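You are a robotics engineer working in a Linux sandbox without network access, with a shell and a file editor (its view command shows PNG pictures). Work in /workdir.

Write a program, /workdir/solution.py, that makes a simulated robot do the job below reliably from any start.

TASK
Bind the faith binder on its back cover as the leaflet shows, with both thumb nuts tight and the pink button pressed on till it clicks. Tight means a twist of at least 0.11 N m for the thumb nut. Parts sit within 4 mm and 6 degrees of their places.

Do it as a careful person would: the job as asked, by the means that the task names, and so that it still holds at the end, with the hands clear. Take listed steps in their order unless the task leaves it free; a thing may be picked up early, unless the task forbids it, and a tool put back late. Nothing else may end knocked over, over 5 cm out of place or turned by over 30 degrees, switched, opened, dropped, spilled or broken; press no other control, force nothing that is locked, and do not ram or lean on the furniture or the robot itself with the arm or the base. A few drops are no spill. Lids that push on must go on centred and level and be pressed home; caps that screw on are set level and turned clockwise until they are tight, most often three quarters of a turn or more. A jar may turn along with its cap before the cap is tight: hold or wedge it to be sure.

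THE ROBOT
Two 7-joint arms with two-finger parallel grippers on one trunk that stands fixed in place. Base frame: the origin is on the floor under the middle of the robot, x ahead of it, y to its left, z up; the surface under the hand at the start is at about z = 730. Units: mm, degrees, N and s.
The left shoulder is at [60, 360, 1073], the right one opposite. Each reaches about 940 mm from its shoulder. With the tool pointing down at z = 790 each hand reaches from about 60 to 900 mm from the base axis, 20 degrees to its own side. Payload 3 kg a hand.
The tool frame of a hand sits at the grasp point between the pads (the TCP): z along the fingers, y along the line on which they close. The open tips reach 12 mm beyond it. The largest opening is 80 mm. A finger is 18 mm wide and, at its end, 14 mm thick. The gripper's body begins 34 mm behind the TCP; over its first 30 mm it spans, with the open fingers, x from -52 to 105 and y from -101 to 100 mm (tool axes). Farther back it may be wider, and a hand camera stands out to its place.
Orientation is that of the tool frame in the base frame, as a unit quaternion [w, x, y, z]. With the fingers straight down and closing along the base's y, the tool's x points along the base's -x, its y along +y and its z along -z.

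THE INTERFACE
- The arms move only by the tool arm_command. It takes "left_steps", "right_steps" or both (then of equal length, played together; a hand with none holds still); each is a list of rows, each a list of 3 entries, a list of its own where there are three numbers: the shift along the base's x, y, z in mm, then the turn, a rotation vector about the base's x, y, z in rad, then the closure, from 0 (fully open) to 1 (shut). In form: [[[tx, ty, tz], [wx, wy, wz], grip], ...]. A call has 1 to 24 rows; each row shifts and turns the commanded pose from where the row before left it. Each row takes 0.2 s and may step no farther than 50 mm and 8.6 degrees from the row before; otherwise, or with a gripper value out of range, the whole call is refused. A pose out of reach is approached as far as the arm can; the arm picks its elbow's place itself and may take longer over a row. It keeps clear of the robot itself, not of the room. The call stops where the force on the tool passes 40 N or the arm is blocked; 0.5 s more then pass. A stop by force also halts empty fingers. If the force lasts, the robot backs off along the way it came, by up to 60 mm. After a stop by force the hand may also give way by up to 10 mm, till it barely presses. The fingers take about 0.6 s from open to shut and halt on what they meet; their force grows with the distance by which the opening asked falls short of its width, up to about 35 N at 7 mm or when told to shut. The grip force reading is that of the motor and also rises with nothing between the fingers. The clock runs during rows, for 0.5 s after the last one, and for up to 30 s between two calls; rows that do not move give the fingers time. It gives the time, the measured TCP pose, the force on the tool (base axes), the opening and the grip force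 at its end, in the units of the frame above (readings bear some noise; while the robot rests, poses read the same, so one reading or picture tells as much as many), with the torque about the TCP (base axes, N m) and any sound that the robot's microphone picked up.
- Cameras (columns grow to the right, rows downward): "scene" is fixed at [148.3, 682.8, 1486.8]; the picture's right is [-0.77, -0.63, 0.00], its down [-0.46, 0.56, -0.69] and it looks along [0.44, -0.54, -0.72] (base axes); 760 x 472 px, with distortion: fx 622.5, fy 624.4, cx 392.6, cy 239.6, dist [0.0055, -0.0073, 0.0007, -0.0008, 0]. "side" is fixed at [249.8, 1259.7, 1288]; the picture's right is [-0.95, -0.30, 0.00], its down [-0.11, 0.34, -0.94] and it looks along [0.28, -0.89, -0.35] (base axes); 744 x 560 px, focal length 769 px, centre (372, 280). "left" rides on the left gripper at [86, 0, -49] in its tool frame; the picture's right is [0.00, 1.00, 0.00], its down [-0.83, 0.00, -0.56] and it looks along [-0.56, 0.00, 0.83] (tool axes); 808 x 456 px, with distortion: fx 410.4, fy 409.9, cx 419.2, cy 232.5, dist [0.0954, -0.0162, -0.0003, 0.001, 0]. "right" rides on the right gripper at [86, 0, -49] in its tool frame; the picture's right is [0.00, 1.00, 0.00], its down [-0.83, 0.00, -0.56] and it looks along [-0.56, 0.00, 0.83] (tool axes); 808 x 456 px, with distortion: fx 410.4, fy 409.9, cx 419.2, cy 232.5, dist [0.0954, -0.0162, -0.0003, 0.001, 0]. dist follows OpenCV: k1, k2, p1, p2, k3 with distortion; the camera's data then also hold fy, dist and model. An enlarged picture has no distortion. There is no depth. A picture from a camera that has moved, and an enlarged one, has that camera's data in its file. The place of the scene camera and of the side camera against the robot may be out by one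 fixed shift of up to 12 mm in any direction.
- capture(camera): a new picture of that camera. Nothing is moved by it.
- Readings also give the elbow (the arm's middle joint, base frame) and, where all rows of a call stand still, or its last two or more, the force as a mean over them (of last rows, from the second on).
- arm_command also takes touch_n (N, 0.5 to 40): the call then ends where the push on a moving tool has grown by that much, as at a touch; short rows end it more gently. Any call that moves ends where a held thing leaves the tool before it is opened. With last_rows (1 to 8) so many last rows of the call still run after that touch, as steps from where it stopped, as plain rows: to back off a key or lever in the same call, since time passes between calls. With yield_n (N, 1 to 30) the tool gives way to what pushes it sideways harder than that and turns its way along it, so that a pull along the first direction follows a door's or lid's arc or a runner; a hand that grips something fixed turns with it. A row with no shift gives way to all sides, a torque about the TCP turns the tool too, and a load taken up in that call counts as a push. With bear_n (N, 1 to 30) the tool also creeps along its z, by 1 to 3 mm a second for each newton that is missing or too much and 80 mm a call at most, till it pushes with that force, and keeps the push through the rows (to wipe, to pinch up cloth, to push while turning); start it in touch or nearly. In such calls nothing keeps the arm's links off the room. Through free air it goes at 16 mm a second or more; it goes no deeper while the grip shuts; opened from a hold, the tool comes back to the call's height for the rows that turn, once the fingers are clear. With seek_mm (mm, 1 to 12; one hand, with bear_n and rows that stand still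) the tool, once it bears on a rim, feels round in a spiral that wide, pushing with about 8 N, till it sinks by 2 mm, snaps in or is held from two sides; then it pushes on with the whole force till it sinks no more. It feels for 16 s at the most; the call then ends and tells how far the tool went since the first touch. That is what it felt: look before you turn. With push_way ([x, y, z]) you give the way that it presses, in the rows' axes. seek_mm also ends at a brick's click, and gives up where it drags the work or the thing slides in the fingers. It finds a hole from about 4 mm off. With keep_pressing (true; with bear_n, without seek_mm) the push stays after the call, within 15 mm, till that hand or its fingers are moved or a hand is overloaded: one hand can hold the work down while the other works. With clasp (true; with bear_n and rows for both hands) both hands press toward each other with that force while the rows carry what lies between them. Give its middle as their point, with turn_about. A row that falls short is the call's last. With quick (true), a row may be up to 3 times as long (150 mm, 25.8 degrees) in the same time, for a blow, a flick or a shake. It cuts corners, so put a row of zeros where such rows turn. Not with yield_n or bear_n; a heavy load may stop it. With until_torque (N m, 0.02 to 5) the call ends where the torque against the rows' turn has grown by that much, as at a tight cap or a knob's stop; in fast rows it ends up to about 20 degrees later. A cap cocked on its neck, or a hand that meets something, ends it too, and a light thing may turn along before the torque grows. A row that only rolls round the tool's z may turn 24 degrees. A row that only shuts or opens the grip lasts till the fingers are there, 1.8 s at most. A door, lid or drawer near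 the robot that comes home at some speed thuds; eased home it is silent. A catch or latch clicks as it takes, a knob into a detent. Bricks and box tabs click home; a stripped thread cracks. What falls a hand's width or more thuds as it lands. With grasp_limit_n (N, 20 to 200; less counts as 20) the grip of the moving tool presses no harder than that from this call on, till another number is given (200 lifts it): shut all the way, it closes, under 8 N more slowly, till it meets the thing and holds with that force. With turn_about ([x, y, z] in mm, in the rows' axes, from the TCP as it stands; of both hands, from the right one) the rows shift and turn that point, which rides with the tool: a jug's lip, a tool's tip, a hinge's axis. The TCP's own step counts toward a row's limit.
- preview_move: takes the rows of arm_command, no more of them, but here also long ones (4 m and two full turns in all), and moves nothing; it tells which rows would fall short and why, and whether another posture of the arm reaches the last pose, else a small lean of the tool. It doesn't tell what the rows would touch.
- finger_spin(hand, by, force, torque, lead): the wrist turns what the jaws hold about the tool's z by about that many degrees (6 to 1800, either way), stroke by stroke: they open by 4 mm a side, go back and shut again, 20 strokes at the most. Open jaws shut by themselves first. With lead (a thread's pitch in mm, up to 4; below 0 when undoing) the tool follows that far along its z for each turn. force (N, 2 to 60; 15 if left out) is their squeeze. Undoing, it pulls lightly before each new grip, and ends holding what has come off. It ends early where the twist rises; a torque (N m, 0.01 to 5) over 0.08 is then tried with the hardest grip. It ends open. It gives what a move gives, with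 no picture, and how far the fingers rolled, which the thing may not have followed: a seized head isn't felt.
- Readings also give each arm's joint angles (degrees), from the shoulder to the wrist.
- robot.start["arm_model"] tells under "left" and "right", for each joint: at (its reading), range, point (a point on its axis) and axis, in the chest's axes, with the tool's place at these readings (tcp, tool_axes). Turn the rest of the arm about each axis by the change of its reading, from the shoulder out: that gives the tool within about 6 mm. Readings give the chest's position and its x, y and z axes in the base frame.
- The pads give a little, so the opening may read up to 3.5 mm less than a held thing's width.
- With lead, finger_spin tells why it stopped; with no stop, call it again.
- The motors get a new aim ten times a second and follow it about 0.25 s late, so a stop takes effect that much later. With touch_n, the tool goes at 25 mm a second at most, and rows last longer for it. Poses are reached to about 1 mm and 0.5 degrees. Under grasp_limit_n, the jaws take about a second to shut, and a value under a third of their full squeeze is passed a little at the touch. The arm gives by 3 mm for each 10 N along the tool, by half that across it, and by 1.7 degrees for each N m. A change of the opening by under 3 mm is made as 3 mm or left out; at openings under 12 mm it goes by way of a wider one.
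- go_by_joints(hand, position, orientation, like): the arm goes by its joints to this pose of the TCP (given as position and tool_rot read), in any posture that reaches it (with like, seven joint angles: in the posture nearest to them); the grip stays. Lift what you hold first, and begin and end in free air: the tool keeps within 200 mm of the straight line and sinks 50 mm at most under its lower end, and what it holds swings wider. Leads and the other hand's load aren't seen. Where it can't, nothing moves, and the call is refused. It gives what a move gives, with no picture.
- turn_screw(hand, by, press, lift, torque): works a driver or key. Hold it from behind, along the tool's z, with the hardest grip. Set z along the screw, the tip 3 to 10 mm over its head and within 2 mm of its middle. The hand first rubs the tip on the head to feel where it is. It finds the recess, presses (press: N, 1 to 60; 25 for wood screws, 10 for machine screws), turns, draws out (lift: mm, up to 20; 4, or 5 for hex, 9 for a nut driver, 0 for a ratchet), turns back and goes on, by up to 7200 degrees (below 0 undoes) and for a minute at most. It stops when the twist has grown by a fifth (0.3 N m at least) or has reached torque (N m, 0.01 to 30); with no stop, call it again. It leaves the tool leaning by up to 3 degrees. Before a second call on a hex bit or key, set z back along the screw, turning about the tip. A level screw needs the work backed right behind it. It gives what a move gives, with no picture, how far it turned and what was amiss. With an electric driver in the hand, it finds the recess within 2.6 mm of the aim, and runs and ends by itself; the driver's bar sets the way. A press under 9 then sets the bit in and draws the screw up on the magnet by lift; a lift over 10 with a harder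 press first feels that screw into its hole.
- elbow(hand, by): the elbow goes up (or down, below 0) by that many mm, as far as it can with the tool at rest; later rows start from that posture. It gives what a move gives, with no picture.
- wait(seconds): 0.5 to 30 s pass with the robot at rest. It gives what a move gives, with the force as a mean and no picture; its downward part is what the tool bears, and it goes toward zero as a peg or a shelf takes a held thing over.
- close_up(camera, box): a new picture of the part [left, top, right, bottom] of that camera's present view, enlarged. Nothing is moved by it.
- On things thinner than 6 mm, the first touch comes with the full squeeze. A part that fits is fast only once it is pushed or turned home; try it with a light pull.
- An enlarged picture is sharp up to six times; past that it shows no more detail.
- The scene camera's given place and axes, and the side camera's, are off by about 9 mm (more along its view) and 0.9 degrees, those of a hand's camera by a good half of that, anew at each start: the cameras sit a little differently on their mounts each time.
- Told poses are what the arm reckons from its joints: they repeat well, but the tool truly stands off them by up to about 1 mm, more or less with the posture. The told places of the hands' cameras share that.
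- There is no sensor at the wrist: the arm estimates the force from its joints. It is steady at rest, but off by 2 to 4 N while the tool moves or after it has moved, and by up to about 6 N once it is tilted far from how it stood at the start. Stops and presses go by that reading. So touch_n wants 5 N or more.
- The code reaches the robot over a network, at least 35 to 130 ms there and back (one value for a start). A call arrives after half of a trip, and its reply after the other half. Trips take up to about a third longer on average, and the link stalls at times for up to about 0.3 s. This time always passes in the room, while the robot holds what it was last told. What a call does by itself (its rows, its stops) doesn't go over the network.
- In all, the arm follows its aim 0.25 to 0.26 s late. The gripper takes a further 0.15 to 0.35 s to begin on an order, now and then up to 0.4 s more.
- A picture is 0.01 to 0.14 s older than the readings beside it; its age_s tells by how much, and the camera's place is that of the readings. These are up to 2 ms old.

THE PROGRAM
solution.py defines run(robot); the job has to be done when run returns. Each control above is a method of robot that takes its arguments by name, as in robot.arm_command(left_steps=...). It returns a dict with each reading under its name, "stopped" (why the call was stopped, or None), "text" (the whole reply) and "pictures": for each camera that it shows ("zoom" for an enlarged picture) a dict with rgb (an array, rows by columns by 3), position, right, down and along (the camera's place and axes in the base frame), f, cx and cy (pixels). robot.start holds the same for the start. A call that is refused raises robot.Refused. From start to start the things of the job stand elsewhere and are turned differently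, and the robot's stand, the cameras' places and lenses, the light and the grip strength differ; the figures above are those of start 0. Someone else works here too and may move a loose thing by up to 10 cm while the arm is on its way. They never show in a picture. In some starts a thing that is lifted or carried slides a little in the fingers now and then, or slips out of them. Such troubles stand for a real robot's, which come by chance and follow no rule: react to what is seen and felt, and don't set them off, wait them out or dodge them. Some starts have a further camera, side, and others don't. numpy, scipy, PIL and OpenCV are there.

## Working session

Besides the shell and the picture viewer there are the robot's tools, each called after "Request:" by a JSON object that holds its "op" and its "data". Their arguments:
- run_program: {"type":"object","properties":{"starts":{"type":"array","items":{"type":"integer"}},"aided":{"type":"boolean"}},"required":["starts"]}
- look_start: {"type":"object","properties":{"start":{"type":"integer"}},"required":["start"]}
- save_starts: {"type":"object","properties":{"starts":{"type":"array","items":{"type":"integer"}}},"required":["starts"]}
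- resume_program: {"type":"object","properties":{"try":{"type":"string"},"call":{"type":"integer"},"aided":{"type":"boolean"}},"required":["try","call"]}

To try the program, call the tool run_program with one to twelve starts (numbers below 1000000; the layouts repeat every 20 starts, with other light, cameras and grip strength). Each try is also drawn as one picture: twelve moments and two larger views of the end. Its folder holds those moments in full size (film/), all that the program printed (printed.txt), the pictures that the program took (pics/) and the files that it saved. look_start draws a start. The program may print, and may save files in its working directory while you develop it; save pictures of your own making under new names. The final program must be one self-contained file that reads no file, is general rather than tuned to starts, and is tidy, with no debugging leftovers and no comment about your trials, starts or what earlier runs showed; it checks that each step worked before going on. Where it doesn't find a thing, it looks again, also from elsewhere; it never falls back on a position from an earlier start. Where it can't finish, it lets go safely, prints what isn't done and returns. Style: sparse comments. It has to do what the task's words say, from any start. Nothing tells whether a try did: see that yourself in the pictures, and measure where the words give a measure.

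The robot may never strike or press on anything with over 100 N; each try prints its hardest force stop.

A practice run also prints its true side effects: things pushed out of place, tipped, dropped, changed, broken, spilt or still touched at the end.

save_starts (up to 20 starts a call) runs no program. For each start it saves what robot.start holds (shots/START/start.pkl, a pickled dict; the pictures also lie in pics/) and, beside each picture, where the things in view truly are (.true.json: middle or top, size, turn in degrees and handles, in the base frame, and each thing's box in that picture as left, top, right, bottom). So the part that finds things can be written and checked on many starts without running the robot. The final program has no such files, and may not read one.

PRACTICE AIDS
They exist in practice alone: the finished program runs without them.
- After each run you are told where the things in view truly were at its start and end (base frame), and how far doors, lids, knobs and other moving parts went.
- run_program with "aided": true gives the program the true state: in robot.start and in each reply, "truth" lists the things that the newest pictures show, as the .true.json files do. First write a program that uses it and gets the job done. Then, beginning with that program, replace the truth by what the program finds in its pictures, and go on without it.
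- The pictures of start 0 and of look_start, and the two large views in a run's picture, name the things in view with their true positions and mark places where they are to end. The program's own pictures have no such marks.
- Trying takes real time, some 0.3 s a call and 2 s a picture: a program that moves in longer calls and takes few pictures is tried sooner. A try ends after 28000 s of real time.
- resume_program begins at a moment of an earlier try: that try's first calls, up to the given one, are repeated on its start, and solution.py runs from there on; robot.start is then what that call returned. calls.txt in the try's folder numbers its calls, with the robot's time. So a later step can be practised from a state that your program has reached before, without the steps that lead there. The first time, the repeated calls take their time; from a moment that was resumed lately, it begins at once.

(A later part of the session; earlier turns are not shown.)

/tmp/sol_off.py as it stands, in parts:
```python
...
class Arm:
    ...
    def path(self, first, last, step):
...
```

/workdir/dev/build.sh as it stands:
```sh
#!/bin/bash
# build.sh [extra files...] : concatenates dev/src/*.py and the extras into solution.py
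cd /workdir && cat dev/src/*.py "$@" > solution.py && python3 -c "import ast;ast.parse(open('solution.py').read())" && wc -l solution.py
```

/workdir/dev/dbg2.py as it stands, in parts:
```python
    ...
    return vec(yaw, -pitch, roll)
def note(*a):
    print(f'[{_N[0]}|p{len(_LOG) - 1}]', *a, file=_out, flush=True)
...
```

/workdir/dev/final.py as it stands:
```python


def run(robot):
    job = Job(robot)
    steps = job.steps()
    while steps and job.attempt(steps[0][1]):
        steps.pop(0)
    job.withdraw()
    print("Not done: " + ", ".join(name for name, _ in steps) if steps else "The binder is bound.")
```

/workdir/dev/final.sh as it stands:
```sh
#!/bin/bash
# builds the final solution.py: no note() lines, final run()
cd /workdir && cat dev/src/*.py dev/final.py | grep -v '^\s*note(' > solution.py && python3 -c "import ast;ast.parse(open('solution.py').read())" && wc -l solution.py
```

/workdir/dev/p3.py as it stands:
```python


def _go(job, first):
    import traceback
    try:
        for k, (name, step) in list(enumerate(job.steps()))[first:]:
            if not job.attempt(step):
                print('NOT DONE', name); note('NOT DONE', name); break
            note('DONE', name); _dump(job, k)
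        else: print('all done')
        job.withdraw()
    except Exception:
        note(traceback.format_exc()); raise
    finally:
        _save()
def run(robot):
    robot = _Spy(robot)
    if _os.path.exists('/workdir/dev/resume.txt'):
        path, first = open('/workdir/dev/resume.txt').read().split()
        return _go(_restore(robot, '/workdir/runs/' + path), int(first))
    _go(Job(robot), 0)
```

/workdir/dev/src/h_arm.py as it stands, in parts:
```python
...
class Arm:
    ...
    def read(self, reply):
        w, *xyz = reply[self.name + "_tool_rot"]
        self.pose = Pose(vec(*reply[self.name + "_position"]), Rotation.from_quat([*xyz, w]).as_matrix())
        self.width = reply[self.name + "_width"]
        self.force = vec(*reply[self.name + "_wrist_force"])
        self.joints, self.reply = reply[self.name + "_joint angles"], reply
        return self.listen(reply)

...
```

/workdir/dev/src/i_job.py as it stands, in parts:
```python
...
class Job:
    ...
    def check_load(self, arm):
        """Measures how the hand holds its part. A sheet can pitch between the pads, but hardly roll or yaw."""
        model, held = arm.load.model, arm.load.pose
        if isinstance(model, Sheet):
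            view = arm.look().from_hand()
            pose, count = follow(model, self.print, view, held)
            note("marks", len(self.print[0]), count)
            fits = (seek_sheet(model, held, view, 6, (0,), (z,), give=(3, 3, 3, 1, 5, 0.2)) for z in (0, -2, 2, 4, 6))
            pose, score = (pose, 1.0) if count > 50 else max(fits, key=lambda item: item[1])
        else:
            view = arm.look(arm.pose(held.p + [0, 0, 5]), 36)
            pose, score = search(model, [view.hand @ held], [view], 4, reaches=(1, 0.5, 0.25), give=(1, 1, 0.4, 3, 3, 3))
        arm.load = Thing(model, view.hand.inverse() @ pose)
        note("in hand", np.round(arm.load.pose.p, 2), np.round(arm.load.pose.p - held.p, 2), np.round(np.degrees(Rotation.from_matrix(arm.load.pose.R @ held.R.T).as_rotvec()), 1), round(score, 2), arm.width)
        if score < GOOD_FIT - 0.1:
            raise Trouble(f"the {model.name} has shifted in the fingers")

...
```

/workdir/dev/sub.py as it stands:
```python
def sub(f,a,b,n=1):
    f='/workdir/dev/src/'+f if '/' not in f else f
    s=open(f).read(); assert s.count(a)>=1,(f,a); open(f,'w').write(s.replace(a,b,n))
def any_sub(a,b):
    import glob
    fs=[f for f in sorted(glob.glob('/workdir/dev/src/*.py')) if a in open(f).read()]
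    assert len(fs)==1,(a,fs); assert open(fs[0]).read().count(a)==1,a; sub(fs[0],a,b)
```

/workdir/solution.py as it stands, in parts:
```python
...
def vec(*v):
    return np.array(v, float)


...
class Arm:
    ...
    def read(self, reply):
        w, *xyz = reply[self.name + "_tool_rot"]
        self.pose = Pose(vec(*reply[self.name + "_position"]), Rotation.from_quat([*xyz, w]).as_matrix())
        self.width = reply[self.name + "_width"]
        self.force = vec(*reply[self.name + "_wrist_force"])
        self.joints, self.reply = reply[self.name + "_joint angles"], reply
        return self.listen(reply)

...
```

```bash
cd /workdir && cat dev/src/e_fit.py
```

```text
def ring(radius, z, count, middle=(0, 0)):
    a = np.linspace(0, 2 * np.pi, count, endpoint=False)
    out = np.column_stack([np.cos(a), np.sin(a), 0 * a])
    return out * radius + [*middle, z], np.cross(UP, out)


def line(a, b, count):
    a, b = np.array(a, float), np.array(b, float)
    return np.linspace(a, b, count), np.tile(unit(b - a), (count, 1))


def joined(pieces):
    return [np.concatenate(column) for column in zip(*pieces)]


def toward(eye, points, z):
    """Where the lines from some points to an eye pass a height."""
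    return points + (eye - points) * (z - points[:, 2:]) / (eye[2] - points[:, 2:])


def flanks(eye, radius, low, high, count):
    if norm(eye[:2]) < 0.2 * norm(eye):
        return []
    half = np.degrees(np.arccos(radius / norm(eye[:2])))
    feet = [spin(azimuth(eye) + side * half)[:, 0] * radius for side in (-1, 1)]
    return [line(foot + UP * low, foot + UP * high, count) for foot in feet]


def cylinder(eye, radius, low, high):
    """The edges of a cylinder along z that an eye sees."""
    pieces = flanks(eye, radius, low + 0.5, high - 0.5, int(high - low))
    for z, open_to_eye in ((low, eye[2] < low), (high, eye[2] > high)):
        points, tangents = ring(radius, z, 48)
        keep = open_to_eye | (points[:, :2] @ eye[:2] > radius ** 2)
        pieces.append((points[keep], tangents[keep]))
    return joined(pieces)


@dataclass(frozen=True)
class Drum:
    """A round part. Its frame lies in its middle, with z along its axis."""
    name: str
    colour: str
    radius: float
    height: float
    rings: tuple
    collar: tuple = (0, 0)
    either_way: bool = False
    bevel: float = 0.0

    @property
    def width(self):
        return 2 * self.radius

    def outline(self, eye):
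        high = self.height / 2
        shoulder = self.collar[1] - high
        points, tangents = cylinder(eye, self.radius, shoulder, high - self.bevel)
        near_rim = (points[:, 2] == high - self.bevel) & (points[:, :2] @ eye[:2] > self.radius ** 2)
        rounded = near_rim & (self.bevel > 0) & (eye[2] > high)
        pieces = [(points[~rounded], tangents[~rounded])]
        if self.collar[1]:
            points, tangents = cylinder(eye, self.collar[0], -high, shoulder)
            keep = (eye[2] < shoulder) | (np.linalg.norm(toward(eye, points, shoulder)[:, :2], axis=1) > self.radius)
            pieces.append((points[keep], tangents[keep]))
        if abs(eye[2]) > 0.2 * norm(eye):
            pieces.append(ring(self.rings[int(eye[2] < 0)], np.sign(eye[2]) * high, 32))
        return joined(pieces)

    def hull(self):
        high = self.height / 2
        rims = (self.radius, high), (self.radius, self.collar[1] - high), (self.collar[0] or self.radius, -high)
        return np.vstack([ring(radius, z, 24)[0] for radius, z in rims])

    def tilt(self, R):
        return lean(R[:, 2]) if self.either_way or R[2, 2] > 0 else 180 - lean(R[:, 2])

    def attitudes(self):
        tilts = (30, 55, 90) if self.either_way else (30, 55, 90, 130)
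        leaning = [spin(yaw) @ tip(tilt) for tilt in tilts for yaw in range(0, 360, 20)]
        return [np.eye(3), tip(180)][:2 - self.either_way] + leaning

    def footprint(self):
        return np.vstack([ring(radius, 0, 12)[0] for radius in (8, 26)])


@dataclass(frozen=True)
class Pin:
    """The chamfered end of a post or stud. Its frame lies in the middle of its top."""
    radius: float
    chamfer: float
    length: float

    def outline(self, eye):
        rim, tangents = ring(self.radius, -self.chamfer, 40)
        top = ring(self.radius - self.chamfer, 0, 40)[0]
        facing = unit(rim * [1, 1, 0]) @ unit(eye)
        slope = facing + unit(eye)[2]
        side, end = (facing < 0) & (slope > 0), slope <= 0
        return joined([(rim[side], tangents[side]), (top[end], tangents[end])]
                      + flanks(eye, self.radius, -self.length, -self.chamfer, 12))


@dataclass(frozen=True)
class Sheet:
    """A page or cover. Its frame lies in the middle of its top face, with x toward the holes.

    patches are (colour, weight, x range, y range), the first one its main colour; knob is the box of its ornament;
    lines are (x, y range) of further straight edges that show from close by on the side of the holes.
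    """
    name: str
    half: tuple
    thickness: float
    margin: float = 12.0
    patches: tuple = ()
    knob: tuple = ()
    lines: tuple = ()

    @property
    def width(self):
        return np.ptp(self.knob[1])

    @property
    def holes(self):
        return np.array([[self.half[0] - self.margin, side * POST_GAP / 2, 0] for side in (-1, 1)])

    def outline(self, eye):
        x, y = self.half
        corners = [vec(x, y, 0), vec(-x, y, 0), vec(-x, -y, 0), vec(x, -y, 0)]
        pieces = []
        for a, b in zip(corners, np.roll(corners, 1, 0)):
            inset, count = 6 * unit(b - a), max(32, int(norm(b - a) / 4))
            pieces.append(line(a + inset, b - inset, count))
            if unit(eye - a) @ unit(a + b) > 0.15:
                pieces.append(line(a + inset - UP * self.thickness, b - inset - UP * self.thickness, count // 2))
        for middle in self.holes if self.knob else ():
            points, tangents = ring(HOLE, -self.thickness, 24, middle[:2])
            keep = np.linalg.norm(toward(eye, points, 0) - middle, axis=1) < HOLE - 0.6
            pieces += [ring(HOLE, 0, 32, middle[:2]), (points[keep], tangents[keep])]
        if eye[0] > x / 2 and norm(eye) < 150:
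            pieces += [line((at, ys[0], 0), (at, ys[1], 0), 32) for at, ys in self.lines]
        return joined(pieces)

    def hull(self):
        x, y = self.half
        return block((-x, x), (-y, y), (-self.thickness, -self.thickness), 12)

    footprint = hull

    def tilt(self, R):
        return lean(R[:, 2])


def block(xs, ys, zs, step):
    """A lattice of points that fills a box."""
    axes = [np.linspace(low, high, 1 + int(np.ceil((high - low) / step))) for low, high in (xs, ys, zs)]
    return np.stack(np.meshgrid(*axes), -1).reshape(-1, 3)


def edges(view, points, tangents, reach):
    """Looks across a model's edges, that many mm each way, for the edges in the picture."""
    pixels = view.project(points)
    along = unit(view.project(points + 0.1 * tangents) - pixels + 1e-9)
    across = along[:, ::-1] * [-1, 1]
    scale = view.scale(points.mean(0))
    span = max(reach * scale, 3.0)
    stride = max(0.5, span / 14)
    offsets = np.arange(-np.ceil(span / stride) - 5, np.ceil(span / stride) + 6) * stride
    profile = sum(view.sample(pixels[:, None] + offsets[:, None] * across[:, None] + k * stride * along[:, None])
                  for k in (-3, -1.5, 0, 1.5, 3))
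    profile = np.log(profile / 5 + 25)
    profile += 1.5 * (profile - profile.mean(-1, keepdims=True))
    width = max(1.3, 1.0 / stride)
    slope = np.linalg.norm(ndimage.gaussian_filter1d(profile, width, axis=1, order=1), axis=-1) * width * 2.5
    best = 5 + np.argmax((np.minimum(slope, 0.5 + 0.2 * slope) * np.exp(-(offsets / span) ** 2))[:, 5:-5], 1)
    rows = np.arange(len(points))
    for _ in range(2):
        best = np.clip(best + np.sign(slope[rows, best + 1] - slope[rows, best - 1]).astype(int)
                       * (slope[rows, best] < np.maximum(slope[rows, best + 1], slope[rows, best - 1])), 2, len(offsets) - 3)
    before, peak, after = (slope[rows, best + k] for k in (-1, 0, 1))
    shift = offsets[best] + stride * np.clip((after - before) / np.maximum(2 * (2 * peak - before - after), 1e-6), -1, 1)
    seen = view.inside(pixels, min(span, 8)) & view.inside(pixels + shift[:, None] * across, 3)
    seen &= ~behind_fingers(view, points, 0.3)
    return across, shift / scale, np.clip((peak - 0.04) / 0.12, 0, 1) * seen, seen


def fit(model, pose, views, reaches=(3, 2, 1.2, 0.7, 0.4), give=(30, 30, 30, 30, 30, 30)):
    """Moves a model's pose till its edges lie on those in the views.

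    give tells how far it may depart from the first guess, in mm and degrees.
    Returns the pose and the share of its edges that was found.
    """
    stiffness = 1 / (np.array(give, float) * np.r_[1, 1, 1, np.radians([1, 1, 1])])
    total = np.zeros(6)
    for reach in np.repeat(reaches, 2):
        slopes, misses, weights, found = [], [], [], []
        for view in views:
            points, tangents = model.outline(pose.inverse()(view.camera.p))
            points, tangents = pose(points), tangents @ pose.R.T
            across, miss, strength, seen = edges(view, points, tangents, reach)
            scale = view.scale(points.mean(0))
            pull = np.column_stack([np.sum((view.project(points + 0.01 * e) - view.project(points)) * across, 1)
                                    for e in np.eye(3)]) / 0.01 / scale
            tolerance = max(reach / 3, 0.6 / scale)
            slopes.append(np.hstack([pull, np.cross(points - pose.p, pull)]))
            misses.append(miss)
            weights.append(np.column_stack([strength, np.full(len(miss), tolerance)]))
            found.append((strength * np.exp(-(miss / max(0.25, 1.2 / scale)) ** 2))[seen])
        slopes, misses, (strength, tolerance) = np.vstack(slopes), np.concatenate(misses), np.vstack(weights).T
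        step = np.zeros(6)
        for _ in range(4):
            weight = strength / (1 + ((misses - slopes @ step) / tolerance) ** 2) ** 2 / (2 * tolerance) ** 2
            step = np.linalg.solve(slopes.T * weight @ slopes + np.diag(stiffness ** 2),
                                   slopes.T * weight @ misses - stiffness ** 2 * total)
        pose, total = pose.nudged(step), total + step
    found = np.concatenate(found)
    return pose, float(found.sum() / max(len(found), 20))


def search(model, guesses, views, radius, **options):
    """Fits a model near the best of some guesses, each of which may be that many mm off."""
    view = views[0]
    grain = 2.5 if isinstance(model, Drum) else 1.0
    zoom = min(1.0, grain / view.scale(guesses[0].p))
    hue = hues(cv2.resize(view.rgb, None, fx=zoom, fy=zoom, interpolation=cv2.INTER_AREA))
    image = cv2.GaussianBlur(hue * np.float32([1.5, 1.5, 1]), (0, 0), 0.8)
    gx, gy = (cv2.Sobel(image, -1, *order) / 8 for order in ((1, 0), (0, 1)))
    maps = np.array([np.linalg.norm(gx * np.cos(a) + gy * np.sin(a), axis=-1) for a in np.arange(8) * np.pi / 8])
    maps = np.tanh((maps - np.roll(maps, 4, 0)).clip(0) / 0.04)
    pad = int(radius * grain) + 1
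    maps = np.pad(maps, ((0, 0), (pad, pad), (pad, pad)))
    paint = np.pad(likeness(hue, model.colour), pad) if isinstance(model, Drum) else None

    def tally(layers, pixels):
        cells = np.rint((pixels + 0.5) * zoom - 0.5).astype(int)
        return sum(layer[y:y + 2 * pad + 1, x:x + 2 * pad + 1] for layer, (x, y) in zip(layers, cells)) / len(cells)

    ranked = []
    for guess in guesses:
        points, tangents = model.outline(guess.inverse()(view.camera.p))
        pixels = view.project(guess(points))
        keep = view.inside(pixels, 1 + 1 / zoom) & ~behind_fingers(view, guess(points), 0.3)
        if keep.sum() < 12:
            continue
        along = view.project(guess(points + 0.1 * tangents)) - pixels
        bins = np.rint(np.arctan2(along[:, 0], -along[:, 1]) * 8 / np.pi).astype(int) % 8
        score = tally([maps[k] for k in bins[keep]], pixels[keep])
        if paint is not None:
            middle = view.project(guess.p)
            score += 0.4 * tally([paint] * keep.sum(), np.clip(0.8 * pixels[keep] + 0.2 * middle, 0, view.size - 1 - 1 / zoom))
        row, column = np.unravel_index(np.argmax(score), score.shape)
        place = view.on_plane(view.project(guess.p) + vec(column - pad, row - pad) / zoom, guess.p[2])
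        ranked.append((score.max(), Pose(place, guess.R)))
    ranked.sort(key=lambda item: -item[0])
    fits = [fit(model, pose, views, **options) for _, pose in ranked[:6]]
    return max(fits, key=lambda item: item[1], default=(guesses[0], 0.0))


def marks(view, sheet, pose, margin):
    """Marks of a sheet's print, as places in its frame and their descriptors."""
    plan = Plan(-vec(*sheet.half) - margin, vec(*sheet.half) + margin, 0.22, 0.0)
    points = plan.points()
    image, valid = plan.draw(view, pose(points))
    eye = pose.inverse()(view.camera.p)
    valid &= ~behind(eye, points, *(np.array(sheet.knob) + [-2, 2]), (-1, KNOB + 1))
    grey = np.log(image.mean(-1) + 20)
    grey = np.clip(128 + 200 * (grey - cv2.GaussianBlur(grey, (0, 0), 12)), 0, 255).astype(np.uint8)
    mask = ndimage.binary_erosion(valid, iterations=6).astype(np.uint8)
    found, codes = cv2.SIFT_create(2500, contrastThreshold=0.012, edgeThreshold=20).detectAndCompute(grey, mask)
    return plan.point(np.reshape([mark.pt[::-1] for mark in found], (-1, 2))), codes


def follow(sheet, known, view, guess):
    """A sheet's pose, from marks of its print whose places are known. Returns it and how many marks agree."""
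    places, codes = marks(view, sheet, guess, 8)
    matches = cv2.BFMatcher(crossCheck=True).match(known[1], codes) if len(places) and len(known[0]) else []
    pairs = [(known[0][m.queryIdx], places[m.trainIdx]) for m in matches]
    pairs = np.array([pair for pair in pairs if norm(pair[0] - pair[1]) < 25])
    if len(pairs) < 12:
        return guess, 0
    agree = cv2.findHomography(pairs[:, 0, :2], pairs[:, 1, :2], cv2.RANSAC, 0.3, maxIters=5000)[1].ravel() > 0
    points, pixels = pairs[agree, 0], view.project(guess(pairs[agree, 1]))

    def misses(x):
        return np.r_[(view.project(guess.nudged(x)(points)) - pixels).ravel(), x * [0.02, 0.02, 0.02, 1, 1, 1]]

    x = optimize.least_squares(misses, np.zeros(6), x_scale=[1, 1, 1, 0.02, 0.02, 0.02], loss="soft_l1").x
    return guess.nudged(x), int(np.sum(np.linalg.norm(misses(x)[:-6].reshape(-1, 2), axis=1) < 1.5))


def seek_sheet(sheet, guess, view, radius, yaws, heights=(0, -4, -8, 4), **options):
    """Fits a sheet that lies about flat, at first with its stitching and other thin dark lines wiped out."""
    plain = copy(view)
    plain.rgb = cv2.morphologyEx(view.rgb, cv2.MORPH_CLOSE, disc(max(2.0, 1.4 * view.scale(guess.p))))
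    guesses = [Pose(guess.p + UP * z, spin(yaw) @ guess.R) for yaw in yaws for z in heights]
    pose = search(sheet, guesses, [plain], radius, reaches=(5, 3, 2, 1), **options)[0]
    return fit(sheet, pose, [view], (0.8, 0.5, 0.3), **options)
```

```bash
cd /workdir && python3 - <<'E'
import sys; sys.path.insert(0,'dev')
from sub import *
sub('i_job.py', "if count > 50 else max", "if count > (35 if model.lines else 14) else max")
E
echo "032_start244/state12.pkl 13" > dev/resume.txt; bash dev/build.sh dev/dbg2.py dev/p3.py; sed -n 470,482p runs/030_start244/calls.txt | cut -c1-220
```

```text
1772 solution.py
470 759.8 s arm_command
471 759.9 s close_up
472 762.1 s arm_command
473 762.3 s close_up
474 764.8 s arm_command
475 764.9 s close_up
476 767.0 s arm_command
477 768.7 s arm_command
478 768.8 s close_up
479 770.2 s arm_command
480 771.6 s arm_command
481 772.5 s arm_command
482 773.7 s arm_command
```

Request:
{"op": "resume_program", "data": {"try": "030_start244", "call": 478}}

```text
start 244: the program ran to its end; ended at 1281 s after 151 calls; force stops 0; side effects: none; picture: runs/038_start244/film.png
truly, at the start (base frame, mm): green album page middle [834.0, -259.0, 744.0], turned 150.0 degrees; wooden spacer middle [451.0, -28.0, 735.0], turned 108.0 degrees; wooden spacer middle [531.0, 25.0, 737.0], turned -79.0 degrees; yellow album page middle [777.0, 250.0, 744.0], turned -90.0 degrees; wooden spacer middle [579.0, -206.0, 743.0], turned 82.0 degrees; wooden spacer middle [648.0, -111.0, 743.0], turned -153.0 degrees; rainbow album page middle [841.0, 465.0, 744.0], turned -26.0 degrees; wooden spacer middle [435.0, 72.0, 735.0], turned 175.0 degrees; wooden spacer middle [393.0, -181.0, 735.0], turned -174.0 degrees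; striped album page middle [777.0, -86.0, 744.0], turned -90.0 degrees; wooden spacer middle [640.0, -181.0, 743.0], turned -54.0 degrees; wooden spacer middle [562.0, 97.0, 743.0], turned -162.0 degrees; front cover middle [560.0, 365.0, 745.0], turned -49.0 degrees; thumb nut middle [589.0, -56.0, 744.0], turned -160.0 degrees; thumb nut middle [578.0, 139.0, 744.0], turned 8.0 degrees; pink cover button middle [496.0, -172.0, 735.0], turned 56.0 degrees
truly, at the end (base frame, mm): green album page middle [686.0, 83.0, 748.0], turned -90.0 degrees; wooden spacer middle [725.0, 128.0, 763.0], turned 153.0 degrees; wooden spacer middle [646.0, 128.0, 750.0], turned 120.0 degrees; yellow album page middle [686.0, 83.0, 761.0], turned -90.0 degrees; wooden spacer middle [725.0, 129.0, 789.0], turned -30.0 degrees; wooden spacer middle [725.0, 129.0, 776.0], turned -180.0 degrees; rainbow album page middle [686.0, 84.0, 774.0], turned -90.0 degrees; wooden spacer middle [646.0, 128.0, 763.0], turned -139.0 degrees; wooden spacer middle [646.0, 130.0, 789.0], turned 157.0 degrees; striped album page middle [687.0, 84.0, 787.0], turned -90.0 degrees; wooden spacer middle [645.0, 130.0, 776.0], turned -59.0 degrees; wooden spacer middle [725.0, 128.0, 750.0], turned 177.0 degrees; front cover middle [687.0, 81.0, 801.0], turned -89.0 degrees; thumb nut middle [726.0, 129.0, 805.0], turned -85.0 degrees; thumb nut middle [646.0, 129.0, 805.0], turned -68.0 degrees; pink cover button middle [647.0, 68.0, 803.0], turned 42.0 degrees
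all done
```

```bash
cd /workdir && cat runs/038_start244/notes.txt | cut -c1-200 | head -70; cat dev/resume.txt; ls runs | tail -3
```

```text
[421|p0] inspect front cover [572.9 366.4 761.5] 11 0.0
[448|p12] inspect front cover [686.8  79.2 808. ] 5 0.56
[451|p13] hover right front cover [-0.5  0.3 -5.6] 0.88 [91. 14.  5.]
[455|p13] caught 37.0 2.8
[458|p14] marks 877 104
[458|p14] in hand [  9.92 -12.91  17.89] [-0.12 -0.65 -0.21] [ 0.1 -0.   0.4] 1.0 37.0
[463|p15] marks 877 111
[463|p15] in hand [  9.97 -12.92  17.72] [ 0.05 -0.01 -0.17] [-0.1  0.6 -0.1] 1.0 37.0
[463|p15] thread 0.0 sunk 7.6 [ 0.7 -0.9 -1.9]
[464|p15] down 0.0 [ 0.   0.6 -0.1] [696.7  67.4 814.9]
[467|p16] seated front cover [ 0.7 -0.3 -0.6] 0.1 0.9
[467|p16] DONE the front cover
[467|p16] === state 13 after call 467
[470|p17] inspect thumb nut [589.6 -55.7 744. ] 1 0.78
[473|p18] hover left thumb nut [-0.2 -0.   0. ] 0.8 [105.  -0.   0.]
[477|p19] at grip [0.18 0.2  0.01] 0.89 [-0.53 -0.28  7.26] 0.0
[478|p19] caught 21.1 -1.8
[481|p20] in hand [-0.44  0.31  7.27] [0.1  0.6  0.01] [-0.2 -0.6  0. ] 0.82 20.8
[486|p21] in hand [-0.62  0.31  7.42] [-0.19 -0.01  0.15] [-0.4  0.1 -0. ] 0.78 20.8
[486|p21] thread 3.5 sunk 5.6 [-0.2  0.2  1. ]
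[487|p21]    < finger_spin {'fingers rolled': '1130.0', 'strokes': '7'}
[490|p22] seated thumb nut [ 0.1 -0.3  4.2] 0.6 0.82
[494|p22]    < finger_spin {'stopped': 'the twist at the wrist rose to the torque asked for', 'fingers rolled': '1044.0', 'strokes': '8'}
[496|p23] seated thumb nut [-0.7 -0.5  1.3] 0.9 0.81
[496|p23] DONE thumb nut 1
[496|p23] === state 14 after call 496
[498|p24] inspect thumb nut [505.4  76.6 736.1] 1 0.69
[501|p25] hover left thumb nut [-0.3  0.3  0. ] 0.7 [165.  -0.   0.]
[505|p26] at grip [ 0.37  0.22 -0.4 ] 0.91 [-1.4   0.95  8.99] 0.0
[506|p26] caught 19.8 -0.5
[509|p27] in hand [-1.39  0.45  9.03] [ 0.01 -0.49  0.04] [-0.1 -0.8  0. ] 0.76 19.8
[514|p28] in hand [-1.56  0.35  9.2 ] [-0.17 -0.1   0.17] [ 0.4 -0.7  0. ] 0.84 19.8
[514|p28] thread 3.5 sunk 5.8 [ 0.5 -0.7  1.6]
[515|p28]    < finger_spin {'fingers rolled': '1140.0', 'strokes': '7'}
[518|p29] seated thumb nut [-0.2  0.1  3.6] 0.3 0.81
[522|p29]    < finger_spin {'stopped': 'the twist at the wrist rose to the torque asked for', 'fingers rolled': '1028.0', 'strokes': '8'}
[524|p30] seated thumb nut [0.1 0.4 0.8] 0.5 0.8
[524|p30] DONE thumb nut 2
[524|p30] === state 15 after call 524
[526|p31] seated thumb nut [-0.5  0.1  1.2] 0.9 0.82
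[530|p31]    < finger_spin {'stopped': 'the twist at the wrist rose to the torque asked for', 'fingers rolled': '21.0', 'strokes': '2'}
[532|p32] seated thumb nut [ 0.1 -0.1  1.3] 0.8 0.82
[532|p32] DONE checking the first thumb nut
[532|p32] === state 16 after call 532
[535|p33] inspect button [ 496.  -172.4  735.3] 2 0.9
[538|p34] hover right button [ 0.  -0.1  0.4] 0.86 [-165.   -0.    0.]
[542|p35] at grip [-0.02 -0.05  0.16] 0.75 [ 0.8  -0.03  8.18] 0.0
[543|p35] caught 23.1 -1.5
[548|p37] stud [ 0.8 -0.  -0.2] 0.9
[550|p38] in hand [ 0.86 -0.09  8.21] [ 0.06 -0.06  0.02] [ 0.1 -0.4  0. ] 0.77 23.1
[555|p39] in hand [ 0.92 -0.1   8.13] [ 0.06 -0.01 -0.08] [-0.  -0.3  0. ] 0.8 23.1
[555|p39] thread 2.8 sunk 3.2 [-0.3 -0.7  1.3]
[558|p40] seated button [0.3 0.  2. ] 1.3 0.78
[561|p40]    < arm_command {'heard': 'snap'}
[562|p40] pressed 20 ['snap'] [-2.9 -1.   4.5] [646.5  68.5 819.6]
[564|p41] seated button [1.2 0.  0.8] 0.4 0.78
[564|p41] DONE the button
[564|p41] === state 17 after call 564
032_start244/state12.pkl 13
036_start267
037_start267
038_start244
```

View /workdir/runs/038_start244/film.png

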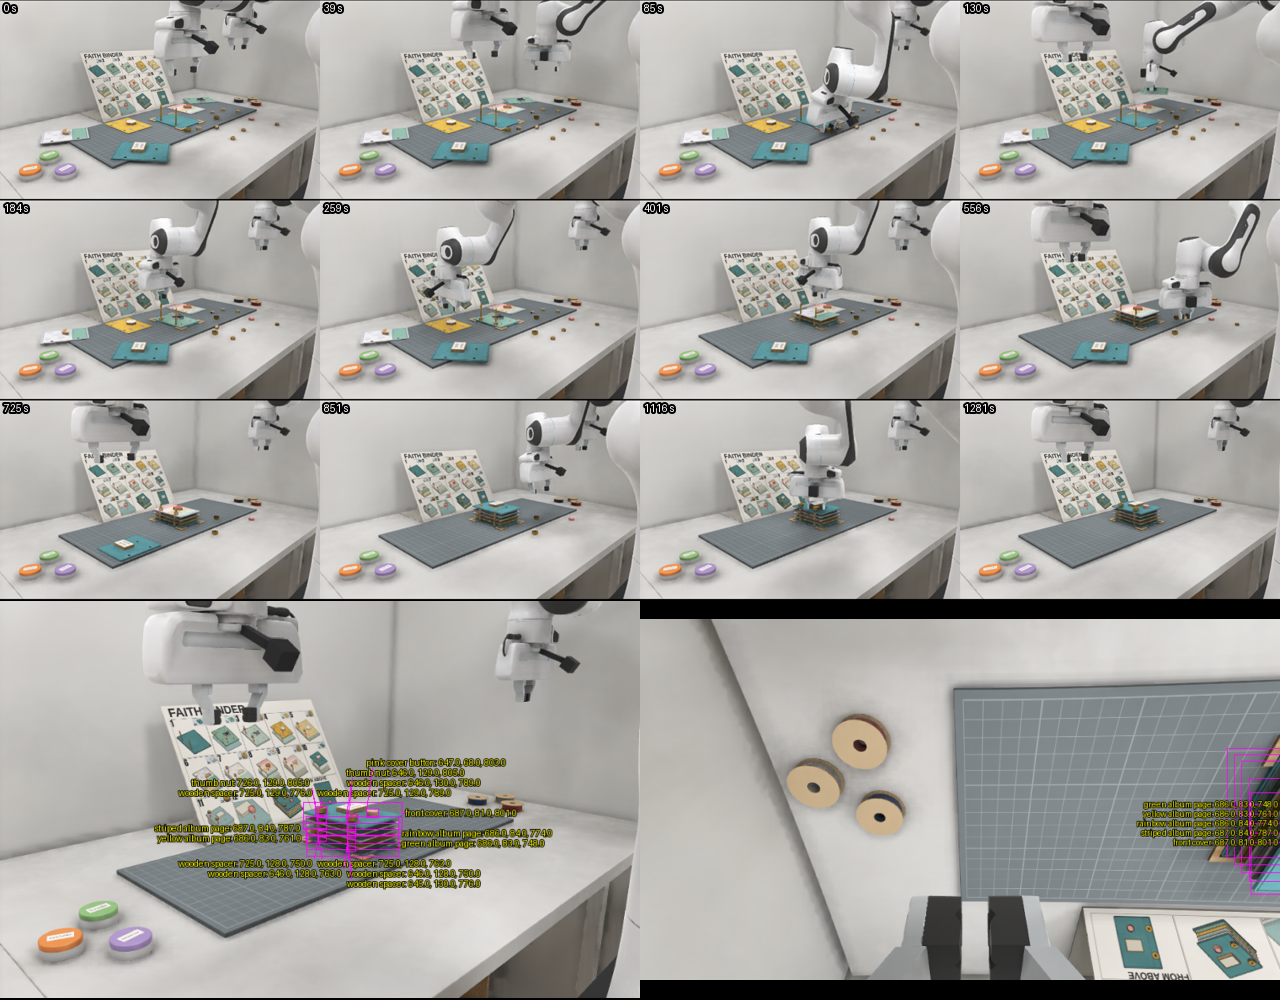

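```bash
cd /workdir && rm dev/resume.txt && bash dev/final.sh && grep -n "note(\|angles(\|truth\|open(\|pickle" solution.py; python3 -m pyflakes solution.py 2>&1 | head; awk 'length>130{print FILENAME": "FNR": "length}' solution.py; grep -n "#" solution.py; python3 - <<'E'
import ast,re
s=open('/workdir/solution.py').read()
t=ast.parse(s)
names=set()
for n in ast.walk(t):
    if isinstance(n,(ast.FunctionDef,ast.ClassDef)): names.add(n.name)
for n in t.body:
    if isinstance(n,ast.Assign):
        for x in ast.walk(n.targets[0]):
            if isinstance(x,ast.Name): names.add(x.id)
for n in sorted(names):
    if len(re.findall(r'\b'+n+r'\b',s))<2: print('unused',n)
# unused locals
for f in ast.walk(t):
    if isinstance(f,ast.FunctionDef):
        st=[x.id for x in ast.walk(f) if isinstance(x,ast.Name) and isinstance(x.ctx,ast.Store)]
        ld={x.id for x in ast.walk(f) if isinstance(x,ast.Name) and isinstance(x.ctx,ast.Load)}
        args=[a.arg for a in f.args.args if a.arg!='self']
        for v in set(st+args)-ld-{'_'}: print('local unused',f.name,v)
attrs={x.attr for x in ast.walk(t) if isinstance(x,ast.Attribute) and isinstance(x.ctx,ast.Store)}
loads={x.attr for x in ast.walk(t) if isinstance(x,ast.Attribute) and isinstance(x.ctx,ast.Load)}
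print('attr never read',attrs-loads)
E
```

```text
1673 solution.py
python3.13: No module named pyflakes
542:# Colours as log(red / green), log(blue / green) and log brightness, and the spread of their hue and brightness.
575:# The gripper in its own frame: the body's underside, the camera's, and the wrist.
1071:# Where the cameras look in a survey: x, y to the arm's own side, distance, yaw to that side, pitch.
unused __call__
unused __matmul__
unused run
attr never read {'force'}
```

```bash
cd /workdir && cat dev/src/g_bench.py dev/src/d_calib.py
```

```text
LIKELY = 0.52


def hues(rgb):
    red, green, blue = np.moveaxis(np.log(rgb + 12), -1, 0)
    return np.stack([red - green, blue - green, (red + green + blue) / 3], -1)


def likeness(hue, colour):
    *mean, spread, shade = COLOURS[colour]
    off = (hue - np.float32(mean)) / np.float32([spread, spread, shade])
    return np.exp(-np.sum(off ** 2, -1) ** 1.5)


def within(points, xs, ys, margin=0.0):
    return ((points[..., 0] > xs[0] - margin) & (points[..., 0] < xs[1] + margin)
            & (points[..., 1] > ys[0] - margin) & (points[..., 1] < ys[1] + margin))


def span(half):
    return (-half[0], half[0]), (-half[1], half[1])


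def disc(radius):
    cells = np.arange(-int(radius), int(radius) + 1)
    return (np.hypot(*np.meshgrid(cells, cells)) <= radius).astype(np.uint8)


def pattern(sheet):
    """Points on and around a sheet, with the colours that they should or should not have."""
    out = []
    for colour, weight, xs, ys in sheet.patches:
        z = KNOB if sheet.knob and within(np.array([xs, ys]).T, *sheet.knob).all() else 0
        out.append((colour, weight, block((xs[0] + 1, xs[1] - 1), (ys[0] + 1, ys[1] - 1), (z, z), 9 if z == 0 else 4)))
    colour, weight, xs, ys = sheet.patches[0]
    if sheet.knob:
        out[0] = colour, weight, out[0][2][~within(out[0][2], *sheet.knob, 2)]
    around = block((xs[0] - 4, xs[1] + 4), (ys[0] - 4, ys[1] + 4), (0, 0), 9)
    return out + [(colour, -1, around[~within(around, xs, ys, 3)])]


def identify(pose, view):
    """Which sheet lies at a pose, going by its colours."""
    image = cv2.blur(view.rgb, (9, 9))

    def match(colour, points):
        pixels = view.project(pose(points))
        seen = view.inside(pixels) & ~behind_fingers(view, pose(points))
        hue = hues(view.sample(pixels[None], image))[0]
        hue[:, 2] = (hue[:, 2] + COLOURS[colour][2]) / 2
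        return (likeness(hue, colour)[seen].sum() + 0.3) / (seen.sum() + 1)

    def score(sheet):
        matches, weights = zip(*[(match(colour, points), weight) for colour, weight, points in pattern(sheet)[:-1]])
        return np.average(matches, weights=weights)

    return max((*PAGES, FRONT), key=score)


@dataclass
class Relief:
    """Heights as they are, widened by about 2 mm and by 9 mm, and the distance to the nearest obstacle."""
    height: np.ndarray
    near: np.ndarray
    wide: np.ndarray
    room: np.ndarray


class Bench:
    """What the hand cameras have seen of the table: a picture from above, the things in it and their heights."""

    def __init__(self):
        self.plan = Plan((190, -720), (1100, 760), 1.5)
        self.points = self.plan.points()
        self.mat = self.binder = self.hue = self.glare = self.grade = self.relief = None
        self.loose, self.doubtful, self.stack, self.top = [], [], [BACK], MAT + BACK.thickness

    def window(self, points, margin):
        cells = self.plan.cell(points).reshape(-1, 2)
        pad = margin / self.plan.step
        low = np.clip(cells.min(0) - pad, 0, np.array(self.plan.shape) - 2).astype(int)
        high = np.clip(cells.max(0) + pad + 1, low + 2, self.plan.shape).astype(int)
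        return np.s_[low[0]:high[0], low[1]:high[1]]

    def at(self, raster, points):
        cells = np.clip(np.rint(self.plan.cell(points)).astype(int), 0, np.array(self.plan.shape) - 1)
        return raster[cells[..., 0], cells[..., 1]]

    def cover(self, points, margin=0.0):
        """The cells under some points' convex hull."""
        part = self.window(points, margin + 3)
        cells = self.plan.cell(points) - [part[0].start, part[1].start]
        corners = cv2.convexHull(np.rint(8 * cells[:, ::-1]).astype(np.int32))
        mask = cv2.fillConvexPoly(np.zeros(self.points[part].shape[:2], np.uint8), corners, 1, shift=3)
        rows, columns = np.nonzero(cv2.dilate(mask, disc(margin / self.plan.step)))
        return rows + part[0].start, columns + part[1].start

    def boxes(self, margin=2):
        """The stack, the posts, the jig and the top ornament, as boxes in the binder's frame."""
        high = self.top - self.binder.p[2]
        boxes = [(*span(vec(*COVER) + margin), (-4, high))]
        boxes += [((x - 11, x + 11), (y - 11, y + 11), (0, POST_TOP - self.binder.p[2])) for x, y, _ in BACK.holes]
        boxes += [(*span(vec(*COVER) + 9), (-4, -1))]
        return boxes + ([(*self.stack[-1].knob, (0, high + KNOB))] if self.stack[-1].knob else [])

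    def hides(self, eye, point):
        local = self.binder.inverse()
        return any(behind(local(eye), local(point), *box) for box in self.boxes())

    def beside(self, points):
        """How far some points lie outside the binder's outline."""
        return np.linalg.norm((np.abs(self.binder.inverse()(points)[..., :2]) - COVER).clip(0), axis=-1)

    def under(self, thing):
        """The sheet that a small part lies on, loose or on top of the stack, if any."""
        for sheet in [*self.loose, Thing(self.stack[-1], self.binder)]:
            if isinstance(sheet.model, Sheet) and within(sheet.pose.inverse()(thing.pose.p), *span(sheet.model.half), 3):
                return sheet.model
        return None

    def compose(self, views):
        """Lays pictures side by side, each where it looks down best."""
        self.hue = np.zeros(self.plan.shape + (3,), np.float32) + np.float32(COLOURS["table"][:3])
        self.grade, self.glare = np.zeros(self.plan.shape, np.float32), np.zeros(self.plan.shape, bool)
        surface = self.points.copy()
        if self.binder:
            surface[self.cover(self.binder(BACK.hull())) + (2,)] = self.top + 5
        for view in views:
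            rays = view.ray(block((0, view.size[0]), (0, view.size[1]), (0, 0), 200)[:, :2])
            drop = view.camera.p[2] - MAT
            part = self.window(view.camera.p + rays * drop / np.maximum(-rays[:, 2:], 0.3), 5)
            points = surface[part]
            image, valid = self.plan.draw(view, points)
            if len(self.stack) > 1:
                local = self.binder.inverse()
                valid &= ~np.any([behind(local(view.camera.p), local(points), *box) for box in self.boxes(7)[:3]], 0)
            distance = np.linalg.norm(points - view.camera.p, axis=-1)
            grade = valid * (drop / distance) ** 2 * np.minimum(1.5, (450 / distance) ** 0.5)
            better = grade > self.grade[part]
            self.hue[part][better], self.grade[part][better] = hues(image)[better], grade[better]
            self.glare[part][better] = image[better, 0] > 245 * view.gain[0]

    def find_mat(self):
        mask = (cv2.blur(likeness(self.hue, "mat"), (7, 7)) > 0.55).astype(np.uint8)
        labels, count = ndimage.label(cv2.morphologyEx(mask, cv2.MORPH_OPEN, disc(3)))
        areas = np.bincount(labels.ravel())[1:]
        if not count or areas.max() * self.plan.step ** 2 < 40000:
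            raise Trouble("the mat was not found")
        cells = np.argwhere(np.isin(labels, 1 + np.flatnonzero(areas > areas.max() / 5)))
        middle, (a, b), angle = cv2.minAreaRect(cells.astype(np.float32))
        yaw = 90 + wrap(2 * (angle + (90 if b > a else 0) - 90)) / 2
        return Pose(self.plan.point(middle), spin(yaw))

    def furnish(self, mat):
        """Notes what stands fixed around the mat: the leaflet behind it, the walls, the table's edge."""
        self.mat = mat
        local = mat.inverse()(self.points)
        along, ahead = local[..., 0], -local[..., 1]
        self.ground = np.where(within(local, *span(CUTTING_MAT.half)), MAT, TABLE).astype(np.float32)
        self.leaflet = (np.abs(along) < 225) & (ahead > CUTTING_MAT.half[1] + 6)
        self.fixed = np.where(self.leaflet, np.clip(MAT + 1.75 * (ahead - 173), MAT, 1000), self.ground).astype(np.float32)
        self.fixed[(along < -590) | (ahead > 360)] = 2000
        self.brink = (ahead < -370) | (np.abs(along) > 520)

    def trim_mat(self, view, point):
        """Corrects the mat's place from a close look, if a point lies near its edge."""
        if abs(np.max(np.abs(self.mat.inverse()(point)[:2]) - CUTTING_MAT.half)) < 30:
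            mat, score = fit(CUTTING_MAT, self.mat, [view], (4, 2, 1), (3, 3, 0.01, 0.01, 0.01, 0.01))
            if score > 0.3 and norm(mat.p - self.mat.p) < 5:
                self.furnish(mat)

    def find_sheet(self, sheet):
        """The level pose at which a sheet's colours match best, and how well."""
        marks = pattern(sheet)
        rasters = {colour: likeness(cv2.blur(self.hue, (3, 3)), colour) for colour, _, _ in marks}
        for colour in {"pink", "white", "orange"} & set(rasters):
            rasters[colour] = np.maximum(rasters[colour], 0.7 * (self.glare & (self.ground == MAT)))
        main = rasters[marks[0][0]]
        main[self.leaflet] = 0
        if self.binder and self.stack[-1].patches[0][0] == marks[0][0]:
            main[self.cover(self.binder(BACK.hull()))] *= 0.5
        total = sum(weight for _, weight, _ in marks if weight > 0)
        centre = marks[0][2].mean(0)

        def best(spots, yaws):
            scores = [sum(weight * self.at(rasters[colour], spots[:, None] + (points - centre) @ spin(yaw).T).mean(1)
                          for colour, weight, points in marks) / total for yaw in yaws]
            yaw, spot = np.unravel_index(np.argmax(scores), np.shape(scores))
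            return spots[spot], yaws[yaw], np.max(scores)

        spots = self.points[::4, ::4][cv2.blur(main, (13, 13))[::4, ::4] > 0.35]
        if not len(spots):
            return None, 0.0
        spot, yaw, _ = best(spots, np.arange(0, 360, 7.5))
        spot, yaw, score = best(spot + block((-6, 6), (-6, 6), (0, 0), 1.5), yaw + np.arange(-7.5, 8, 1.5))
        return Pose(spot - spin(yaw) @ centre + UP * sheet.thickness, spin(yaw)), score

    def find_drums(self):
        """Places that have the colour and size of a small part: (how well, model, place)."""
        step = self.plan.step
        barred = self.leaflet | (self.grade == 0)
        local = self.binder.inverse()(self.points)
        jig = within(local, *span(COVER), 11) & (np.abs(local[..., 0]) > 32) & (np.abs(local[..., 1]) > 50)
        barred |= jig & ~within(local, *span(COVER), -6)
        for hole in BACK.holes:
            barred |= np.linalg.norm(local - hole, axis=-1) < 13
        printed = within(local, *span(COVER), 8)
        for sheet in [*self.loose, Thing(self.stack[-1], self.binder)]:
            printed[self.cover(sheet.pose(sheet.model.hull()), 1)] = True
            if sheet.model.knob:
                barred[self.cover(sheet.pose(block(*sheet.model.knob, (0, 0), 99)), 7)] = True
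        found = []
        for drum in (SPACER, NUT, BUTTON):
            like = likeness(self.hue, drum.colour)
            if drum is not SPACER:
                tinted = self.hue[..., 1] < -0.08 if drum is NUT else (self.hue[..., 1] > -0.08) & (self.hue[..., 0] > 0.06)
                like = np.maximum(like, (self.glare & ~printed) * np.where(tinted, 1, 0.5))
            inner, gap, outer = (disc(r / step) for r in (drum.radius - 0.5, drum.radius + 6, drum.radius + 11))
            outer = outer - np.pad(gap, (len(outer) - len(gap)) // 2)
            inside, outside = (cv2.filter2D(like.astype(np.float32), -1, k / k.sum()) for k in (inner, outer))
            score = (inside - 1.6 * outside) * ~barred * np.where(printed, 0.4, 1)
            peaks = (score == cv2.dilate(score, disc(drum.radius / step))) & (score > 0.15)
            found += [(value, drum, place) for value, place in zip(score[peaks], self.points[peaks])]
        kept = []
        for item in sorted(found, key=lambda item: -item[0] * item[1].radius):
            rivals = [other for other in kept if other[0] > LIKELY or other[1] is item[1]]
            if all(norm(item[2] - other[2]) > 0.75 * (item[1].radius + other[1].radius) for other in rivals):
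                kept.append(item)
        return kept

    def take_stock(self):
        """Lists the loose parts; fainter likenesses are kept as doubtful, anything else coloured as clutter."""
        self.loose, self.doubtful = [], []
        for sheet in (*PAGES, FRONT):
            pose, score = (None, 0) if sheet in self.stack else self.find_sheet(sheet)
            if score > 0.35:
                on_stack = self.beside(pose.p) == 0
                self.loose.append(Thing(sheet, pose.shifted(UP * on_stack * (self.top + SPACER.height - MAT))))
        self.clutter = np.hypot(self.hue[..., 0] + 0.03, self.hue[..., 1] - 0.02) > 0.14
        self.clutter |= self.glare & within(self.mat.inverse()(self.points), *span(CUTTING_MAT.half), -8)
        self.clutter[self.cover(self.binder(BACK.hull()), 22)] = False
        found = sorted(self.find_drums(), key=lambda item: -item[0])
        self.update(cluttered=False)
        for score, drum, place in found:
            place = np.r_[place[:2], self.at(self.relief.height, place) + drum.height / 2]
            (self.loose if score > LIKELY else self.doubtful).append(Thing(drum, Pose(place, np.eye(3))))
        for thing in self.loose:
            self.clutter[self.cover(thing.pose(thing.model.hull()), 14)] = False
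        self.clutter = ndimage.binary_opening(self.clutter & ~self.leaflet, disc(2))
        self.update()

    def update(self, spare=None, cluttered=True):
        """Works out the heights, with one thing left out."""
        height = self.fixed.copy()
        solids = [self.binder(block(*box, 999)) for box in self.boxes()]
        for thing in self.loose:
            if thing is spare:
                continue
            solids.append(thing.pose(thing.model.hull()))
            if isinstance(thing.model, Sheet):
                solids[-1] = solids[-1] + UP * thing.model.thickness
                solids.append(thing.pose(block(*thing.model.knob, (KNOB, KNOB), 99)))
        for points in solids:
            cells = self.cover(points)
            height[cells] = np.maximum(height[cells], points[:, 2].max())
        if cluttered:
            height[self.clutter] = np.maximum(height[self.clutter], MAT + 25)
        bare = (height == self.ground) & (self.grade > 0) & ~self.brink
        self.relief = Relief(height, cv2.dilate(height, disc(1.5)), cv2.dilate(height, disc(6)),
                             cv2.distanceTransform(bare.astype(np.uint8), cv2.DIST_L2, 3) * self.plan.step)

    def clearance(self, pose, opening, load=None):
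        """How high a hand, with what it holds, is above whatever lies under it."""
        shapes = [(fingers(opening), self.relief.near), (HAND, self.relief.wide)]
        if load:
            shapes.append((load.pose(load.model.hull()), self.relief.wide))
        return min(np.min(pose(points)[:, 2] - self.at(height, pose(points))) for points, height in shapes)


class Plan:
    """A level plane, as a raster with rows along x and columns along y."""

    def __init__(self, low, high, step, z=MAT):
        self.low, self.step, self.z = np.array(low, float), step, z
        self.shape = tuple(np.ceil((np.array(high) - self.low) / step).astype(int))

    def point(self, cells):
        flat = self.low + np.asarray(cells, float) * self.step
        return np.concatenate([flat, np.full_like(flat[..., :1], self.z)], -1)

    def cell(self, points):
        return (np.asarray(points, float)[..., :2] - self.low) / self.step

    def points(self):
        return self.point(np.moveaxis(np.indices(self.shape), 0, -1))

    def draw(self, view, points):
        """The picture at some of the plane's points, and where it is valid."""
        pixels = view.project(points)
        blur = 0.4 * view.scale(points.mean((0, 1))) * self.step
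        image = cv2.GaussianBlur(view.rgb, (0, 0), blur) if blur > 0.6 else view.rgb
        return view.sample(pixels, image), view.inside(pixels) & ~behind_fingers(view, points)


def behind(eye, points, xs, ys, zs):
    """Which points a box hides from an eye."""
    a, b = [(np.array(corner) - eye) / (points - eye + 1e-6) for corner in zip(xs, ys, zs)]
    enter, leave = np.minimum(a, b).max(-1), np.maximum(a, b).min(-1)
    return (enter < leave) & (enter < 1) & (leave > 0)


def behind_fingers(view, points, margin=4.0):
    eye, points = view.hand.inverse()(view.camera.p), view.hand.inverse()(points)
    ys = vec(view.opening / 2 - margin, view.opening / 2 + 26 + margin)
    return np.any([behind(eye, points, (-10 - margin, 10 + margin), side * ys, (-60, TIP + margin)) for side in (-1, 1)], 0)


def shared_marks(views, middle):
    """For each pair of pictures of the mat, the rays to the marks that both show."""
    plan = Plan(middle[:2] - 230, middle[:2] + 230, 0.7)
    sift, matcher = cv2.SIFT_create(1500), cv2.BFMatcher(crossCheck=True)
    found = []
    for view in views:
        image, valid = plan.draw(view, plan.points())
        grey = np.clip(image.mean(-1) * 150 / np.median(image[valid]), 0, 255).astype(np.uint8)
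        marks, codes = sift.detectAndCompute(grey, ndimage.binary_erosion(valid, iterations=10).astype(np.uint8))
        found.append((plan.point(np.reshape([m.pt[::-1] for m in marks], (-1, 2))), codes))
    pairs = []
    for i, j in zip(*np.triu_indices(len(views), 1)):
        matches = matcher.match(found[i][1], found[j][1]) if len(found[i][0]) and len(found[j][0]) else []
        a, b = found[i][0][[m.queryIdx for m in matches]], found[j][0][[m.trainIdx for m in matches]]
        close = np.linalg.norm(a - b, axis=1) < 40
        if close.sum() < 15:
            continue
        agree = cv2.findHomography(a[close, :2], b[close, :2], cv2.RANSAC, 1.5)[1].ravel() > 0
        if agree.sum() >= 15:
            pairs.append([(view.told, view.ray(view.project(spots[close][agree])) @ view.camera.R)
                          for view, spots in ((views[i], a), (views[j], b))])
    if len(pairs) < len(views):
        raise Trouble("too few marks were seen to check the camera")
    return pairs


def post_tops(fix, sights):
    """Where rays to the two posts pass the height of their tops, for each place that they were seen from."""
    rays = [((told @ fix).p, (told @ fix).R @ ray) for told, ray in sights]
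    return np.reshape([eye + ray * (POST_TOP - eye[2]) / ray[2] for eye, ray in rays], (-1, 2, 3))


def calibrate(pairs, sights=()):
    """The correction of a hand camera's mounting that makes its pictures agree."""

    def misses(x):
        fix = Pose(x[:3], turn(x[3:] / 100))
        out = [x[:3] / 10, x[3:] / 2]
        for pair in pairs:
            (p, u), (q, v) = [((told @ fix).p, rays @ (told @ fix).R.T) for told, rays in pair]
            across = np.cross(u, v)
            weight = 4 / np.sqrt(len(u))
            height = p[2] + u[:, 2] * np.sum(np.cross(q - p, v) * across, 1) / np.sum(across ** 2, 1)
            out += [weight * (unit(across) @ (q - p)) / 0.4, weight * (height - MAT - 3) / 2.5]
        if sights:
            tops = post_tops(fix, sights)
            out += [(np.linalg.norm(tops[:, 0] - tops[:, 1], axis=1) - POST_GAP) / 0.03, (tops - tops.mean(0)).ravel() / 0.06]
        return np.concatenate(out)

    x = optimize.least_squares(misses, np.zeros(6)).x
    x = optimize.least_squares(misses, x, loss="soft_l1", f_scale=0.5).x
    return Pose(x[:3], turn(x[3:] / 100))


def white_balance(view):
    """Gains that make the bare table, the brighter part of the view, a neutral light grey."""
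    pixels = view.raw[::4, ::4].reshape(-1, 3).astype(float)
    light = pixels.mean(1)
    table = np.median(pixels[(light > np.percentile(light, 55)) & (pixels.max(1) < 250)], 0)
    return 190 / table
```

```bash
cd /workdir && python3 - <<'E'
import sys; sys.path.insert(0,'dev')
from sub import *
sub('h_arm.py', """        self.force = vec(*reply[self.name + "_wrist_force"])\n""", "")
s=open('dev/dbg2.py').read()
s=s.replace("def note(*a):","Arm.force = property(lambda s: vec(*s.reply[s.name + '_wrist_force']), lambda s, v: None)\ndef note(*a):")
open('dev/dbg2.py','w').write(s)
E
bash dev/final.sh && grep -n "\.force" solution.py; python3 -c "import solution; print('ok')"; cp solution.py dev/bak/final2.py; cp -r dev/src dev/bak/src7_final2; python3 - <<'E'
import numpy as np
print([ (s, s%20) for s in (404,427,450,473,496,519,542,565,588,611,634,657)])
E
```

```text
1672 solution.py
ok
[(404, 4), (427, 7), (450, 10), (473, 13), (496, 16), (519, 19), (542, 2), (565, 5), (588, 8), (611, 11), (634, 14), (657, 17)]
```

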